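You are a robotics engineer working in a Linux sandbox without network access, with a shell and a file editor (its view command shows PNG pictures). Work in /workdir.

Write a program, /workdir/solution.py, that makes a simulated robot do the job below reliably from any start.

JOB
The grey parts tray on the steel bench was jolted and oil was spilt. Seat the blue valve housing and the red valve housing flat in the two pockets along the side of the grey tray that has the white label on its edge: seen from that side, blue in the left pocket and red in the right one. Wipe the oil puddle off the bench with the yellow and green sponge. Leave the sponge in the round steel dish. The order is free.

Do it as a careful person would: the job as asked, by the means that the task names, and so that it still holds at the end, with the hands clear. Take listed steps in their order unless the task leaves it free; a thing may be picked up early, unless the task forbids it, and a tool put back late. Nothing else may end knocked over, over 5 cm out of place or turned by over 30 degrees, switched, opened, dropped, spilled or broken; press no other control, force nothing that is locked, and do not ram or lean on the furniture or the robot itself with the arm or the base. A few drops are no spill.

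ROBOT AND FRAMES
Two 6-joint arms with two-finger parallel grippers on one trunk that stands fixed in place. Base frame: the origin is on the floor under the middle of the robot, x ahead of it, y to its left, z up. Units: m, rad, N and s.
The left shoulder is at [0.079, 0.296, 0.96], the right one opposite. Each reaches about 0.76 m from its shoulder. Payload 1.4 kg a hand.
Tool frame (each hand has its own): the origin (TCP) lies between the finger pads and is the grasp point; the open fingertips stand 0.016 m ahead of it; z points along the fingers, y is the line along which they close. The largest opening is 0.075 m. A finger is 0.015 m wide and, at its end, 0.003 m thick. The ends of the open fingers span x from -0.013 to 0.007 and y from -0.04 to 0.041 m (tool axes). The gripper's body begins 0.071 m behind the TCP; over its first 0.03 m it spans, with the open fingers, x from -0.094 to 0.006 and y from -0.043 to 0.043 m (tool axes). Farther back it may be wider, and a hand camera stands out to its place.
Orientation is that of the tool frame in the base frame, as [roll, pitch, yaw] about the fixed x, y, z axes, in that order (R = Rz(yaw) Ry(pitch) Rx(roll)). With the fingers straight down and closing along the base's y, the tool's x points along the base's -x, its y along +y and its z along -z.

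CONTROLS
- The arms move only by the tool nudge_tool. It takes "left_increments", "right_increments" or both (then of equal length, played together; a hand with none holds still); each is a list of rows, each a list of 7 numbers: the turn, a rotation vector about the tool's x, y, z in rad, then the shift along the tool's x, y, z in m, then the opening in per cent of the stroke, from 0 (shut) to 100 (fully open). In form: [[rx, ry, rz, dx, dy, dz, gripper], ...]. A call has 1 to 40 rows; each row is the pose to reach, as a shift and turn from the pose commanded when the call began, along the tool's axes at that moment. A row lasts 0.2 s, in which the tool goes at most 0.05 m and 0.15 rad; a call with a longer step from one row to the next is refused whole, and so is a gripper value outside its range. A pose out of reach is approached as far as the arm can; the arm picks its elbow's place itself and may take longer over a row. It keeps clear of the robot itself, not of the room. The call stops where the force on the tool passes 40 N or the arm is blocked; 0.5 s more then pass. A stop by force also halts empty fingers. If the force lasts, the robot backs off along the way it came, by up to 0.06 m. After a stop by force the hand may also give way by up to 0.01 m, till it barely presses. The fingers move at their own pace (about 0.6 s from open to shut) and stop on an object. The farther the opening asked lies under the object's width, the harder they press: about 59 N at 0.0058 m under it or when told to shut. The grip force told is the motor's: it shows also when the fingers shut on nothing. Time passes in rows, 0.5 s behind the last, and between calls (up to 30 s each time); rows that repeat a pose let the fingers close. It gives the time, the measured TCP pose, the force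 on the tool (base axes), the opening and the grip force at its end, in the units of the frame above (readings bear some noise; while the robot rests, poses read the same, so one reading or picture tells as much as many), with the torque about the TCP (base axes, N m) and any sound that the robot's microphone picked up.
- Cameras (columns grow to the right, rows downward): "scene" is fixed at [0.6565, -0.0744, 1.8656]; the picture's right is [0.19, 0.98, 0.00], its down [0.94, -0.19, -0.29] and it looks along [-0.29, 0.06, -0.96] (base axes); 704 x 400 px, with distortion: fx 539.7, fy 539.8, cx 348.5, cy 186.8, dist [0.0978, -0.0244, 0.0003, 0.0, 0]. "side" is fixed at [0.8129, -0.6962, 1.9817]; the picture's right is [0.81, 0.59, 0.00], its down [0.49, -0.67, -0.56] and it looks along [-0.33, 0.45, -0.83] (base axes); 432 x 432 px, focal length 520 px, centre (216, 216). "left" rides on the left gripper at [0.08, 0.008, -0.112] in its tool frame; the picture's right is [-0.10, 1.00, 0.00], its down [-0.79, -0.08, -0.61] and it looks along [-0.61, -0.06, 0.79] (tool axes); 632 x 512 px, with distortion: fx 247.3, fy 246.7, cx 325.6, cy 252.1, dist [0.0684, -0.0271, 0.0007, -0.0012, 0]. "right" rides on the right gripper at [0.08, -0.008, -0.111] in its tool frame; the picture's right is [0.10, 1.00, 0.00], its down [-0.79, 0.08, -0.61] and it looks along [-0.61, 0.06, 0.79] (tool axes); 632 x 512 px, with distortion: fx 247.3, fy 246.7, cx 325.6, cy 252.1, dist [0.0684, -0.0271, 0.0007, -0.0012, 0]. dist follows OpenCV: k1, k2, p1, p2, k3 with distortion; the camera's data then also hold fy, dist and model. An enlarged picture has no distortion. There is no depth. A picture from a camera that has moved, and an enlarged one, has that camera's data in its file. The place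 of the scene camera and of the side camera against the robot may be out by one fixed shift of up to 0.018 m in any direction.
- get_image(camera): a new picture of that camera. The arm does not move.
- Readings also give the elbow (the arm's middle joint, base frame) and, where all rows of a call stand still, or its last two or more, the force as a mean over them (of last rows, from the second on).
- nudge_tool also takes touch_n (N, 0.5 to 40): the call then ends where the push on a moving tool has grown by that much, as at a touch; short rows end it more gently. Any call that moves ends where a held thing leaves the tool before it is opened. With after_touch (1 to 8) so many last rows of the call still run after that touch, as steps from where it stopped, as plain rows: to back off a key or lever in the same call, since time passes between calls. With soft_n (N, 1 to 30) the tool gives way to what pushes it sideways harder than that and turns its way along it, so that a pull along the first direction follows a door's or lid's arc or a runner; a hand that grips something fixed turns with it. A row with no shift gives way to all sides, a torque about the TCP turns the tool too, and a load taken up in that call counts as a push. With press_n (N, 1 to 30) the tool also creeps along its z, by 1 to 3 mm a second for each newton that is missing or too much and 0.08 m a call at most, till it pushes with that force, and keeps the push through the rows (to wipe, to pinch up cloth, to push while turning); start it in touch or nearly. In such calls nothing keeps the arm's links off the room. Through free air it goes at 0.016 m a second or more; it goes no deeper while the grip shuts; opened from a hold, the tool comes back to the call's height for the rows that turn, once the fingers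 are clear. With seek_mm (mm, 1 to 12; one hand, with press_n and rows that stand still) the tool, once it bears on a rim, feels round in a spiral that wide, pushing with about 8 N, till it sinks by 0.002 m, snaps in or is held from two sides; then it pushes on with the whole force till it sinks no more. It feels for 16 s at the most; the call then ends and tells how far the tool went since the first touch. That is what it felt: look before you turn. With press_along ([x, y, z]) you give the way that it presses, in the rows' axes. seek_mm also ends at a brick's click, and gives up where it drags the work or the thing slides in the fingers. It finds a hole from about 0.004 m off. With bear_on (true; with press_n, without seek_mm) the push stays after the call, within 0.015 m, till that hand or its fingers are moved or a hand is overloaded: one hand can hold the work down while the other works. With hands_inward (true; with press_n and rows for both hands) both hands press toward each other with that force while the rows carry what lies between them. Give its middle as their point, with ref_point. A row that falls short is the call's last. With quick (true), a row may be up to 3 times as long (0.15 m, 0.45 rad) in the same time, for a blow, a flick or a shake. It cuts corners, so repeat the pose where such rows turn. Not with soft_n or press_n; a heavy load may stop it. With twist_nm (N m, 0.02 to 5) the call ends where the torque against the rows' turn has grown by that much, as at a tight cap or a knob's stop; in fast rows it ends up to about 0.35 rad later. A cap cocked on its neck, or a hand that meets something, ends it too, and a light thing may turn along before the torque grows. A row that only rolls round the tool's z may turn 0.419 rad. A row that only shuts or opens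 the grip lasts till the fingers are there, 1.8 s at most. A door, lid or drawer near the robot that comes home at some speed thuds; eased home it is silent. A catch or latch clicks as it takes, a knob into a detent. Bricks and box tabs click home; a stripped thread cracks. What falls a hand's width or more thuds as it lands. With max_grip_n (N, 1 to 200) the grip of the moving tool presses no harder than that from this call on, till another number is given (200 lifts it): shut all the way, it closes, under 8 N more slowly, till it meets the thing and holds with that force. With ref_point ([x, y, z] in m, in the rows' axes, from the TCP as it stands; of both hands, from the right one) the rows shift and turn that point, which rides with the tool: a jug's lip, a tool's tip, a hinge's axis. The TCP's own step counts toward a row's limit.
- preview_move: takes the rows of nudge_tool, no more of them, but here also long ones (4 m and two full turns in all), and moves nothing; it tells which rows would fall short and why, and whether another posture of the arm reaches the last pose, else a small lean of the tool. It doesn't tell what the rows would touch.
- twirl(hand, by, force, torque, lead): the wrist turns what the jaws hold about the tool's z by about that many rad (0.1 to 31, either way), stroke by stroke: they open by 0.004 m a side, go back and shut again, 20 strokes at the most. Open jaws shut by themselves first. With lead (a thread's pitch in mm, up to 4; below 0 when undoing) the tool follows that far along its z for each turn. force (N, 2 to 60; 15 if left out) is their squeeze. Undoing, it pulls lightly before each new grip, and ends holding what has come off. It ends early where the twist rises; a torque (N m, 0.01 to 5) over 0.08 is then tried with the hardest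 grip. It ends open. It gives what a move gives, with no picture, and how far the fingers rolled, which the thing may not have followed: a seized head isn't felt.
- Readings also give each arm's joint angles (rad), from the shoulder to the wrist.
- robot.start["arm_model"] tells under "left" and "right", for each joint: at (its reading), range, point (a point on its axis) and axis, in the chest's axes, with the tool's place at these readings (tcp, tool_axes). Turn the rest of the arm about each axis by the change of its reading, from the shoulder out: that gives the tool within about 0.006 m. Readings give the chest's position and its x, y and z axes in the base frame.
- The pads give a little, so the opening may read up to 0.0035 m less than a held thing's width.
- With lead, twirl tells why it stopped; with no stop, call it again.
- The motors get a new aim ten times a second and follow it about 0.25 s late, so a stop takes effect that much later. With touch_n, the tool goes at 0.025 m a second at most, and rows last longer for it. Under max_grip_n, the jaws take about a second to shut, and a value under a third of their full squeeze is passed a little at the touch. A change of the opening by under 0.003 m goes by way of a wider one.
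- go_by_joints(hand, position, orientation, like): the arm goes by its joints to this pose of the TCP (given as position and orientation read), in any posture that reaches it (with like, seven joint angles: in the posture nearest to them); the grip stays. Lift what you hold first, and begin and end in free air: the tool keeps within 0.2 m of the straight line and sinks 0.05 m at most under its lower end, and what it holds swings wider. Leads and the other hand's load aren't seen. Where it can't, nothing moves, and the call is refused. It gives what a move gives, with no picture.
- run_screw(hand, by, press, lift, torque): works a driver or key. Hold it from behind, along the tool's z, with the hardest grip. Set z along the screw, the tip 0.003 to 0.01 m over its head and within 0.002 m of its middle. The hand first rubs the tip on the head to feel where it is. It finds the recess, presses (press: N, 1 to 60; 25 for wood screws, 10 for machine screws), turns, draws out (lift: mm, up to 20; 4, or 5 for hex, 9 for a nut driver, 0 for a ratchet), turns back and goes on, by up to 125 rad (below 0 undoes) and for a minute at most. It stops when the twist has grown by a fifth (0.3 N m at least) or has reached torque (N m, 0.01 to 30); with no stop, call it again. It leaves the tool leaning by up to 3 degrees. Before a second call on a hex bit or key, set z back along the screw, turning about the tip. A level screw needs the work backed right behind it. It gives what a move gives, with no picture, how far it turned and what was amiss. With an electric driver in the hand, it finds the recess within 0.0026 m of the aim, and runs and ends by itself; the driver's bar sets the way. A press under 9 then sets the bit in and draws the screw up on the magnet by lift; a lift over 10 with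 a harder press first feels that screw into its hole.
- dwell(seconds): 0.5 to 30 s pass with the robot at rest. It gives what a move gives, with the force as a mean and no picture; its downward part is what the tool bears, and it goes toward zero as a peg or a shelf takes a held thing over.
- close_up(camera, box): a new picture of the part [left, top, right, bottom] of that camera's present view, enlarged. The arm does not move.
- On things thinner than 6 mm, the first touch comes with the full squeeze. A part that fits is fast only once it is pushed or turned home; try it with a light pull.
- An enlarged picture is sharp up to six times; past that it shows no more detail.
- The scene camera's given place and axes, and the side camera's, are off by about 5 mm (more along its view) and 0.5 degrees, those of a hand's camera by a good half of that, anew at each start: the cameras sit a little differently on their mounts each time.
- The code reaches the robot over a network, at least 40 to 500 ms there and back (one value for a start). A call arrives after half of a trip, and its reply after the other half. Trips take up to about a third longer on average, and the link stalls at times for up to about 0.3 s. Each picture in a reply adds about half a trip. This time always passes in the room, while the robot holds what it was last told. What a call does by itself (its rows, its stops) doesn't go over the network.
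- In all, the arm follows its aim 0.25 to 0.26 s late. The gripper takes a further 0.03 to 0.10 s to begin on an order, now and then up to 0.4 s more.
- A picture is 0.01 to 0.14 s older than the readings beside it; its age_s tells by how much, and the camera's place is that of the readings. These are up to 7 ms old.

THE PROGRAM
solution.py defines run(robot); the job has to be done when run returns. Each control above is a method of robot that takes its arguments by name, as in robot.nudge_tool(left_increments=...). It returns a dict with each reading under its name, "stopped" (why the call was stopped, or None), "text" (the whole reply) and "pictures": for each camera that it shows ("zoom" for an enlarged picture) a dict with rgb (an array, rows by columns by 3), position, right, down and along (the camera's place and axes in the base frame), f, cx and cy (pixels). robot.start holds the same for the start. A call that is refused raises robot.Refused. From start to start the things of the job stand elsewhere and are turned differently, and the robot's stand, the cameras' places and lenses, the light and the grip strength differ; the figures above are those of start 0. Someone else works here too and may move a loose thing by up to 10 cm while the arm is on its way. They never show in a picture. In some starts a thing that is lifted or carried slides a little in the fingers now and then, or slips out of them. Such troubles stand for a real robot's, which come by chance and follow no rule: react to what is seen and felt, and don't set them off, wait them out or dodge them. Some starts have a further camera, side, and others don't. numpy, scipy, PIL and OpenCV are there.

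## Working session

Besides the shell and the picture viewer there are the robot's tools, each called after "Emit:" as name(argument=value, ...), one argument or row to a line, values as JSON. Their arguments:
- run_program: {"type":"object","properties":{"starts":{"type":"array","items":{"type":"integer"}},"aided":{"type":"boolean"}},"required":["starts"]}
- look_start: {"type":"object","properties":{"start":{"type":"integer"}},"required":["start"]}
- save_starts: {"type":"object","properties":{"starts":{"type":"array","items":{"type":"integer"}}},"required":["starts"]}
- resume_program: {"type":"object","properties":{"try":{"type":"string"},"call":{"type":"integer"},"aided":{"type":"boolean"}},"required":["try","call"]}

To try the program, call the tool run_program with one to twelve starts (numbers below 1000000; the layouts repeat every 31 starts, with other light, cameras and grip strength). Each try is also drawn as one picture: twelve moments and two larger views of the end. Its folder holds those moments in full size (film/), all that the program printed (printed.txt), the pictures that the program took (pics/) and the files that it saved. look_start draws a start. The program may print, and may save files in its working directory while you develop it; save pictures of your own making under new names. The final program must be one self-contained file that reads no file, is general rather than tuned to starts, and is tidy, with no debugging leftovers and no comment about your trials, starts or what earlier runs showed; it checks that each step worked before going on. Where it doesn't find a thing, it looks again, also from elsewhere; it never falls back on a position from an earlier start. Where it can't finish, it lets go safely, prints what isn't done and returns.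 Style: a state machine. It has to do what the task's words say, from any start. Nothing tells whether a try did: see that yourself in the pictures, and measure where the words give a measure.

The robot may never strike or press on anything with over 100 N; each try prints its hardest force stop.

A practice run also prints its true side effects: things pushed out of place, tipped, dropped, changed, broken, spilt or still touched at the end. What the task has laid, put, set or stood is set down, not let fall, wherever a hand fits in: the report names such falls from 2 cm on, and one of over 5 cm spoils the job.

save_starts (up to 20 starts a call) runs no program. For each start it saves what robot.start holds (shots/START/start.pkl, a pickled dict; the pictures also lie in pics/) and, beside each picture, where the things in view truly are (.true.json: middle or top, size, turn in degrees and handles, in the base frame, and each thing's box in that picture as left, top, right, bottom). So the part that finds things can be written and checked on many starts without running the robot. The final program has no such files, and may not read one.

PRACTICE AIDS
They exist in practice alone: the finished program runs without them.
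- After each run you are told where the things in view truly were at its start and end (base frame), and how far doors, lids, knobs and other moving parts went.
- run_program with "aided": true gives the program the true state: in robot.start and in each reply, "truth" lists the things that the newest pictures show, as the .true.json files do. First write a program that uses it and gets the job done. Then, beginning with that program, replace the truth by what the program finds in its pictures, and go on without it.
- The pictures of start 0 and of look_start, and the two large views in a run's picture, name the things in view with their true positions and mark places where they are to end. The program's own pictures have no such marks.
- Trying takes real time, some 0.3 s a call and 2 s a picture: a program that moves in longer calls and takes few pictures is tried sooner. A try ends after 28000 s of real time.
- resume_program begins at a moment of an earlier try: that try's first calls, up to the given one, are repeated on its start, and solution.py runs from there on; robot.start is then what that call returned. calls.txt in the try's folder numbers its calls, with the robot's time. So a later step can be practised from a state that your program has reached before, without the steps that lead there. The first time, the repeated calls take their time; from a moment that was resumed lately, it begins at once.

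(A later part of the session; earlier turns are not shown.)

```bash
cd /workdir && cat src/d_job.py
```

```text
# ---------------------------------------------------------------- seeing

FROM_AFAR = np.array([0.003, 0.003, 0.1, 0.02, 0.02, 0.02])
FROM_HAND = np.array([0.06, 0.06, 0.1, 0.01, 0.01, 0.01])
ANY_LEAN = np.array([0.2, 0.2, 0.1, 0.01, 0.01, 0.01])


def turned_guesses(pose, yaws):
    return [pose @ level(0, 0, 0, yaw) for yaw in yaws]


def best_near(picture, shape, guesses, reach, spread):
    """The best good fit within reach of the guesses, or None."""
    middle = guesses[0][:2, 3]
    step = 0.002 if reach > 0.03 or shape in (TRAY, DISH) else 0.001
    fits = match(picture, shape, guesses, middle - reach, middle + reach, spread, step)
    fits.append(refine(picture, shape, guesses[0], guesses[0], spread, apply(guesses[0], shape.top), 0.004))
    return max((fit for fit in fits if fit.good), key=lambda fit: fit.score, default=None)


def near_yaws(shape):
    return [0.0] if shape is DISH else np.radians([0, -4, 4, -8, 8])


class Eyes:
    """Keeps the map and the hands' poses up to date from pictures."""

    def __init__(self, robot, bench):
        self.bench = bench
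        self.fixed = [Camera(robot, name) for name in ('scene', 'side') if name in robot.start['pictures']]

    def resting(self, picture, shape, pose):
        """A pose seen from afar, slid along the line of sight to the height at which the thing rests."""
        height = BENCH + {None: 0, TRAY: POCKET_FLOOR, DISH: DISH_FLOOR}[self.bench.base_at(shape, pose)]
        return level(*picture.onto_plane(apply(pose, shape.top), height + shape.size[2])[:2], height, yaw_of(pose))

    def spot(self, camera, picture, shape, low, high):
        """Find the shape in a picture from afar and confirm it in a close-up."""
        guesses = turned_guesses(level(*(low + high) / 2, BENCH, 0), shape.yaws)
        for candidate in match(picture, shape, guesses, low, high, FROM_AFAR):
            if candidate.support > 0.4:
                close = camera.picture(apply(candidate.pose, shape.corners(0.04)))
                fit = best_near(close, shape, turned_guesses(candidate.pose, near_yaws(shape)), 0.01, FROM_AFAR)
                if fit:
                    return self.resting(close, shape, fit.pose)
        return None

    def still_there(self, picture, shape):
        """The thing's pose if it lies about where the map has it."""
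        if shape in self.bench.things:
            fit = best_near(picture, shape, turned_guesses(self.bench[shape], near_yaws(shape)), 0.02, FROM_AFAR)
            if fit and fit.support > 0.7:
                return self.resting(picture, shape, fit.pose)
        return None

    def views(self, overview):
        """Camera, picture and area: the overview first, then close-ups, then the other camera."""
        yield self.fixed[0], overview, *WORK_AREA
        for camera in self.fixed:
            for left, right in ((0.1, 0.56), (-0.25, 0.25), (-0.62, -0.1)):
                low, high = np.array([WORK_AREA[0, 0], left]), np.array([WORK_AREA[1, 0], right])
                yield camera, camera.picture(lattice(*zip(low, high), [BENCH])), low, high

    def survey(self):
        """Map the bench with the fixed cameras; returns the things that they do not show."""
        overview = self.fixed[0].picture()
        missing = []
        for shape in (TRAY, DISH, SPONGE, BLUE, RED):
            pose = self.still_there(overview, shape)
            views = self.views(overview)
            while pose is None and (view := next(views, None)):
                pose = self.spot(view[0], view[1], shape, *view[2:])
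            if pose is None:
                missing.append(shape)
                self.bench.things.pop(shape, None)
            else:
                self.bench.things[shape] = pose
        self.bench.hide_things(overview)
        self.bench.note_others(overview)
        if self.bench.oil is None:
            self.bench.oil = self.find_oil(overview)
        return missing

    def find_oil(self, overview):
        for camera, picture, low, high in self.views(overview):
            self.bench.hide_things(picture)
            puddle = find_puddle(picture, low, high)
            if puddle is not None:
                return np.concatenate(self.oil_near(camera, puddle) or [puddle])
        return None

    def oil_near(self, camera, puddle):
        """The patches of oil that a close-up shows at and beside the puddle's place."""
        low, high = puddle[:, :2].min(axis=0) - (0.015, 0.06), puddle[:, :2].max(axis=0) + (0.04, 0.08)
        picture = camera.picture(lattice(*zip(low, high), [BENCH]))
        self.bench.hide_things(picture)
        return oil_patches(picture, low, high, 2e-5)

    def register(self, hand, shape, seen):
        """Learn the hand's error from a thing that stands flat on the bench.

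        A misfit too large to be the hand's means that the thing has been moved.
        """
        known = self.bench[shape]
        flat = perturbed(seen, np.r_[np.cross(seen[:3, 2], UP), 0, 0, 0], hand.pose[:3, 3])
        turn = wrapped(yaw_of(flat) - yaw_of(known), np.pi)
        if sideways(flat, known) < hand.doubt and abs(turn) < 0.14:
            pose = level(*known[:2, 3], BENCH, yaw_of(flat) - turn)
        else:
            pose = level(*flat[:2, 3], BENCH, yaw_of(flat))
        correction = pose @ inv(seen)
        self.bench.place(shape, pose)
        hand.correct(correction)
        return correction

    def find_in(self, picture, shape, reach, spread):
        known = self.bench[shape]
        fit = best_near(picture, shape, turned_guesses(known, near_yaws(shape)), min(reach, 0.04), spread)
        if reach > 0.04 and not (fit and fit.support > 0.75):
            upright = level(*known[:3, 3], 0)
            fit = best_near(picture, shape, turned_guesses(upright, shape.yaws), reach, spread) or fit
        return fit

    def sight(self, hand, shape, wide=False):
        """Look at a thing with the hand's camera; returns the picture.

        A close look that fails is followed by a wide one, which also finds a thing that was moved.
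        """
        base = self.bench.base_of(shape)
        near = apply(hand.pose, lattice((-0.045, 0.06), (-0.06, 0.06), [0.02]))
        picture = hand.picture(None if wide else near)
        reach = 0.13 if wide else 0.015
        if hand.load is not None:
            self.sight_load(hand, picture)
        unmasked = picture.hidden.copy()
        for thing in filter(None, (base, shape)):
            picture.hidden = unmasked.copy()
            self.bench.hide_things(picture, thing, *([TRAY, DISH, SPONGE, BLUE, RED] if thing not in (TRAY, DISH) else [TRAY, DISH]))
            on_bench = thing is base or base is None
            fit = self.find_in(picture, thing, reach, FROM_HAND if on_bench else ANY_LEAN)
            if fit is None and wide:
                raise Setback(f'the {self.side_of(hand)} camera does not show the {thing.name}')
            if fit is None:
                return self.sight(hand, shape, True)
            if on_bench and tilt_of(fit.pose) < 0.17:
                picture.pose = self.register(hand, thing, fit.pose) @ picture.pose
            else:
                self.bench.place(thing, fit.pose)
        return picture

    def side_of(self, hand):
        return hand.side

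    def sight_load(self, hand, picture):
        """Measure how the load sits in the fingers, then mask it."""
        shape = hand.load
        if shape is SPONGE:
            held = picture.share(green, apply(hand.load_pose, shape.inside * (1, 0.5, 1))) > 0.3
        else:
            swings = [hand.pose @ frame(axes=rotation((0, swing, 0))) @ hand.in_hand for swing in np.radians([0, -12, 12, -24, 24])]
            fit = refine(picture, shape, swings[0], swings[0], ANY_LEAN, hand.pose[:3, 3], 0.004)
            if fit.support < 0.8:
                fit = max(filter(None, (fit, best_near(picture, shape, swings, 0.025, ANY_LEAN))), key=lambda fit: fit.score)
            held = fit.good
            if held:
                hand.in_hand = inv(hand.pose) @ fit.pose
        if not held:
            raise Setback(f'the {shape.name} does not sit in the fingers as it should')
        picture.hide(apply(hand.load_pose, shape.corners(0.006 if shape is SPONGE else 0)))


# ---------------------------------------------------------------- planning

@dataclass
class Grasp:
    """The tool's pose in the thing's frame, and the openings before and at the grip."""
    tool: np.ndarray
    opening: float
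    width: float
    cost: float


TIP_HEIGHT = 0.0105
SPONGE_WAIST = 0.032


def grasps(shape):
    """The ways to grip the thing from above, with leans that extend the arm's reach."""
    if shape is SPONGE:
        ways = [(turn, SPONGE_WAIST, FULL_OPENING, 0) for turn in (0, 2)]
    else:
        length, width = shape.size[:2]
        ways = [(turn, width, width + room, cost) for turn in (0, 2) for room, cost in ((0.026, 0), (0.014, 6))]
        ways += [(turn, length, FULL_OPENING, 22) for turn in (1, 3)]
    for (turn, width, opening, cost), pitch, roll in product(ways, range(-36, 37, 4), range(-12, 13, 4)):
        tool = tool_pose((0, 0, 0), turn * np.pi / 2, np.radians([roll, pitch, 0]))
        tips = np.r_[finger_points(width, -1), finger_points(width, 1)].reshape(-1, 3)
        pad = apply(tool, (-0.002, 0, 0.008))
        tool[:3, 3] = -pad[0], -pad[1], TIP_HEIGHT - apply(tool, tips)[:, 2].min()
        yield Grasp(tool, opening, width, cost + 0.5 * abs(pitch) + 0.01 * pitch ** 2 + 2.5 * abs(roll))


def reach_cost(hand, pose):
    margin = min(hand.margin(pose), hand.margin(raised(pose, 0.02)))
    return np.inf if margin < 0 else 100 * max(0, 0.15 - margin)


def best_turn(hand, in_hand, poses):
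    """Of several poses for a load, the one that the hand reaches best, with its cost."""
    costs = [reach_cost(hand, pose @ inv(in_hand)) + k * 0.5 for k, pose in enumerate(poses)]
    return poses[np.argmin(costs)], min(costs)


def plan_grasp(hand, shape, pose, blocks, destinations):
    """The cheapest grasp that is in reach and clear, and can put the thing at a destination."""
    best, least = None, np.inf
    for grasp in sorted(grasps(shape), key=lambda grasp: grasp.cost):
        if grasp.cost >= least:
            break
        tool = pose @ grasp.tool
        points = apply(tool, hand_points(grasp.opening))
        gap = clearance(blocks, points)
        cost = grasp.cost + 4000 * max(0, 0.009 - gap) + 2 * angle_between(tool, hand.pose)
        if gap > 0.002 and cost < least:
            cost += reach_cost(hand, tool)
            if cost < least:
                cost += best_turn(hand, inv(grasp.tool), destinations)[1]
            if cost < least:
                best, least = grasp, cost
    return best, least


def travel(hand, bench, goal, within=0.005):
    """Go to the goal no higher than is needed to clear everything on the way."""
    points, margin = hand_points(max(hand.opening, hand.wanted_opening)), 0.03
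    if hand.load is not None:
        length, width, _ = hand.load.size
        underside = lattice(np.linspace(-0.5, 0.5, 5) * length, np.linspace(-0.5, 0.5, 3) * width, [0])
        points, margin = np.r_[points, apply(hand.in_hand, underside)], 0.014
    start, blocks = hand.pose, bench.blocks()
    for height in min(start[2, 3], goal[2, 3]) + np.arange(0, 0.25, 0.005):
        first, second = (raised(pose, max(0, height - pose[2, 3])) for pose in (start, goal))
        if clearance(blocks, np.concatenate([apply(pose, points) for pose in tool_path(first, second, 0.015)])) > margin:
            break
    stride = 0.03 if hand.load is None else 0.02
    if distance(start, first) > 0.003:
        hand.move(first, 0.015, 0.005)
    if distance(second, goal) > 0.003:
        hand.move(second, stride, 0.008)
        stride = 0.012
    hand.move(goal, stride, within)


# ---------------------------------------------------------------- the job

class State(Enum):
    SURVEY = auto()
    SEARCH = auto()
    READ_LABEL = auto()
    CHOOSE = auto()
    PICK = auto()
    SEAT = auto()
    WIPE = auto()
    STOW = auto()
    PUT_DOWN = auto()
    RECOVER = auto()
    FINISH = auto()
    DONE = auto()


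class Job:
    """The state machine: each state is a method that returns the next state."""
    MOST_TRIES = 6
    MOST_SETBACKS = 16
    HOVER = 0.06

    def __init__(self, robot):
        self.bench = Map()
        self.eyes = Eyes(robot, self.bench)
        self.left, self.right = Hand(robot, 'left'), Hand(robot, 'right')
        self.hand, self.thing = self.left, None
        self.missing, self.seated, self.tries = [], set(), Counter()
        self.label_read, self.wiped = False, False

    def run(self):
        state, setbacks = State.SURVEY, 0
        while state is not State.DONE:
            try:
                state = getattr(self, state.name.lower())()
            except Setback as setback:
                print(f'{state.name}: {setback}')
                setbacks += 1
                if state is State.FINISH or setbacks > self.MOST_SETBACKS + 3:
                    break
                state = State.RECOVER
        self.report()

    def report(self):
        left = self.undone()
        print('Not done: ' + '; '.join(left.values()) if left else 'The job is done.')

    def undone(self):
        left = {housing: f'the {housing.name} is not seated' for housing in (BLUE, RED) if housing not in self.seated}
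        if not self.wiped:
            left[SPONGE] = 'the oil is not wiped up' + ('' if self.stowed() else ' and the sponge is not in the dish')
        elif not self.stowed():
            left[SPONGE] = 'the sponge is not in the dish'
        return left

    def stowed(self):
        things = self.bench.things
        return SPONGE in things and DISH in things and sideways(things[SPONGE], things[DISH]) < 0.022

    def is_seated(self, housing):
        pose, pocket = self.bench[housing], self.bench.pocket(housing)
        return sideways(pose, pocket) < 0.0055 and abs(pose[2, 3] - pocket[2, 3]) < 0.004 and tilt_of(pose) < 0.09

    def park(self):
        for hand in (self.left, self.right):
            if distance(hand.pose, hand.parking) > 0.06:
                travel(hand, self.bench, hand.parking, None)

    def destinations(self, shape):
        if shape is SPONGE:
            return turned_guesses(raised(self.bench[DISH], DISH_FLOOR), np.radians([0, 180, 30, 210, -30, 150]))
        return turned_guesses(self.bench.pocket(shape), (0, np.pi))

    def steer(self, hand, shape, goal, within):
        """Bring the hand to goal(), which may depend on the map, as its camera sees the shape."""
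        for _ in range(5):
            if sideways(hand.pose, goal()) > 0.02:
                travel(hand, self.bench, goal())
            else:
                hand.move(goal(), 0.008, 0.7 * within)
            self.eyes.sight(hand, shape)
            if miss(hand.pose, goal()) < within and angle_between(hand.pose, goal()) < 0.04:
                return
        raise Setback(f'the {hand.side} hand does not come to its place over the {shape.name}')

    def survey(self):
        self.park()
        self.missing = self.eyes.survey()
        things = self.bench.things
        self.seated = {housing for housing in self.seated
                       if housing in things and TRAY in things and sideways(things[housing], self.bench.pocket(housing)) < 0.012}
        if self.missing or self.bench.oil is None:
            return State.SEARCH
        return State.CHOOSE

    def search(self):
        print('missing', [shape.name for shape in self.missing], self.bench.oil is None)
        return State.FINISH

    def read_label(self):
        hand = self.left
        for back in (0.10, 0.13):
            travel(hand, self.bench, self.bench[TRAY] @ tool_pose((-back, 0, 0.09), 0, (0, -0.35, 0)))
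            self.eyes.sight(hand, TRAY, wide=True)
            wall = lattice([-TRAY.size[0] / 2], (-0.095, 0.095), (-0.02, 0.04))
            if shows_label(hand.picture(apply(self.bench[TRAY], wall)), self.bench[TRAY]):
                self.label_read = True
                self.right.shift_error[:2] = hand.shift_error[:2]
                return State.CHOOSE
        raise Setback('no white label shows on the near side of the grey tray')

    def choose(self):
        open_tasks = [shape for shape in self.undone() if self.tries[shape] < self.MOST_TRIES]
        if not open_tasks:
            return State.FINISH
        if not self.label_read:
            return State.READ_LABEL
        costs = {}
        for shape in open_tasks:
            hand = self.right if shape is SPONGE else self.left
            cost = plan_grasp(hand, shape, self.bench[shape], self.bench.blocks(shape), self.destinations(shape))[1]
            costs[shape] = min(cost, 500) + 30 * (shape is SPONGE) + 20 * self.tries[shape]
        self.thing = min(costs, key=costs.get)
        self.hand = self.right if self.thing is SPONGE else self.left
        self.tries[self.thing] += 1
        return State.PICK

    def pick(self):
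        hand, shape, bench = self.hand, self.thing, self.bench
        for look in range(5):
            grasp = plan_grasp(hand, shape, bench[shape], bench.blocks(shape), self.destinations(shape))[0]
            if grasp is None:
                raise Setback(f'the {hand.side} hand finds no grip on the {shape.name}')
            hover = raised(bench[shape] @ grasp.tool, self.HOVER)
            if look and sideways(hand.pose, hover) < 0.03 and angle_between(hand.pose, hover) < 0.5:
                break
            hand.wanted_opening = FULL_OPENING
            travel(hand, bench, hover)
            self.eyes.sight(hand, shape, wide=True)
        hand.wanted_opening = grasp.opening
        planned_at = bench[shape]

        def at(height):
            pose = bench[shape]
            if sideways(pose, planned_at) > 0.01 or abs(wrapped(yaw_of(pose) - yaw_of(planned_at), np.pi)) > 0.2:
                raise Setback(f'the {shape.name} has been moved')
            if angle_between(pose, planned_at) > np.pi / 2:
                pose = pose @ level(0, 0, 0, np.pi)
            return raised(pose @ grasp.tool, height)

        above = shape.size[2] - TIP_HEIGHT + 0.012
        self.steer(hand, shape, lambda: at(above), 0.004)
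        self.steer(hand, shape, lambda: at(0), 0.002)
        in_hand = inv(hand.pose) @ bench[shape]
        in_hand[1, 3] = 0
        self.picked_at = bench.things.pop(shape)
        hand.grip(shape, in_hand, *((SPONGE_WAIST, 15) if shape is SPONGE else (0, 200)))
        if abs(hand.opening - grasp.width) > (0.016 if shape is SPONGE else 0.004):
            raise Setback(f'the fingers have not shut squarely on the {shape.name}')
        hand.move(raised(hand.pose, 0.018), 0.006, 0.004)
        self.eyes.sight_load(hand, hand.picture(apply(hand.load_pose, shape.corners(0.025))))
        if shape is not SPONGE:
            return State.SEAT
        return State.STOW if self.wiped else State.WIPE

    def seat(self):
        hand, shape, bench = self.hand, self.thing, self.bench
        seat = best_turn(hand, hand.in_hand, self.destinations(shape))[0]
        in_tray = inv(bench[TRAY]) @ seat

        def at(height):
            return hand.holding(raised(bench[TRAY] @ in_tray, height))

        travel(hand, bench, at(0.025))
        self.eyes.sight(hand, TRAY, wide=True)
        for _ in range(3):
            self.steer(hand, TRAY, lambda: at(0.013), 0.0015)
            tips = apply(at(0), hand_points(hand.opening))[:, 2].min() - BENCH
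            hand.move(at(max(0, TRAY.size[2] + 0.001 - tips)), 0.003)
            self.eyes.sight(hand, TRAY)
            if apply(hand.load_pose, shape.corners())[::2, 2].max() < BENCH + TRAY.size[2] - 0.003:
                break
        else:
            raise Setback(f'the {shape.name} does not go into its pocket')
        bench.things[shape] = hand.load_pose
        hand.release(min(hand.opening + 0.014, FULL_OPENING))
        hand.move(raised(hand.pose, 0.03), 0.008, 0.006)
        self.eyes.sight(hand, shape)
        if not self.is_seated(shape):
            raise Setback(f'the {shape.name} does not lie flat in its pocket')
        self.seated.add(shape)
        return State.SURVEY

    def wipe(self):
        hand, bench = self.hand, self.bench
        oil = bench.oil
        for _ in range(4):
            self.wipe_over(oil)
            travel(hand, bench, hand.holding(raised(best_turn(hand, hand.in_hand, self.destinations(SPONGE))[0], 0.045)))
            remains = self.eyes.oil_near(self.eyes.fixed[0], bench.oil)
            print('oil', len(bench.oil), [len(patch) for patch in remains])
            if sum(map(len, remains)) < 0.01 * len(bench.oil):
                self.wiped = True
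                break
            oil = np.concatenate(remains)
        return State.STOW

    def wipe_over(self, oil):
        hand, bench = self.hand, self.bench
        middle = level(*oil[:, :2].mean(axis=0), BENCH, 0)
        tool_yaw = wrapped(yaw_of(hand.in_hand), 2 * np.pi)
        lane = best_turn(hand, hand.in_hand, turned_guesses(middle, np.radians([0, 180, 15, 195, -15, 165, 30, 210, -30, 150])))[0]
        way = np.sign(lane[1, 1])
        spots = apply(inv(lane), oil) * (1, way, 1)
        low, high = spots.min(axis=0), spots.max(axis=0)
        across = (low[0] + high[0]) / 2
        spare = max(0, (high[0] - low[0] - 0.05) / 2)
        for x in ([across - spare, across + spare] if spare > 0.003 else [across]):
            stops = [lane @ frame((x, way * y, 0)) for y in np.arange(low[1] - 0.005, high[1] + 0.035, 0.005)]
            rim = outline(*SPONGE.size[:2], SPONGE.radius, (0, 0, 0.012), 0.01)[0]
            stops = [stop for stop in stops if clearance(bench.blocks(), apply(stop, rim)) > 0.011]
            if len(stops) < 2:
                raise Setback('there is no room to wipe')
            travel(hand, bench, hand.holding(raised(stops[0], 0.015)))
            hand.move(hand.holding(stops[0]), 0.005)
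            down = [float(value) for value in -UP @ hand.pose[:3, :3]]
            hand.move(hand.holding(stops[-1]), 0.01, press_n=4, press_along=down)
            hand.move(raised(hand.pose, 0.025), 0.01)

    def stow(self):
        hand, bench = self.hand, self.bench
        in_dish = inv(bench[DISH]) @ best_turn(hand, hand.in_hand, self.destinations(SPONGE))[0]

        def at(height):
            return hand.holding(raised(bench[DISH] @ in_dish, height))

        if sideways(hand.pose, at(0.045)) > 0.01:
            travel(hand, bench, at(0.045))
        self.eyes.sight(hand, DISH, wide=True)
        self.steer(hand, DISH, lambda: at(0.04), 0.004)
        hand.move(at(0.006), 0.008, 0.003)
        hand.move(at(0), 0.004)
        bench.things[SPONGE] = hand.load_pose
        hand.release(FULL_OPENING)
        hand.move(raised(hand.pose, 0.06), 0.012, 0.01)
        return State.SURVEY

    def put_down(self):
        hand, bench = self.hand, self.bench
        shape = hand.load
        place = level(*self.picked_at[:2, 3], BENCH, yaw_of(self.picked_at))
        if distance(hand.load_pose, place) > 0.03:
            travel(hand, bench, hand.holding(raised(place, 0.015)))
        hand.move(hand.holding(place), 0.005)
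        bench.things[shape] = place
        hand.release(min(shape.size[1] + 0.02, FULL_OPENING) if hand.opening < 0.05 else FULL_OPENING)
        hand.move(raised(hand.pose, 0.05), 0.012)
        return State.SURVEY

    def recover(self):
        hand = self.hand
        if hand.load is not None:
            return State.PUT_DOWN
        hand.move(raised(hand.pose, 0.05), 0.012)
        return State.SURVEY

    def finish(self):
        self.park()
        return State.DONE


def run(robot):
    Job(robot).run()
```

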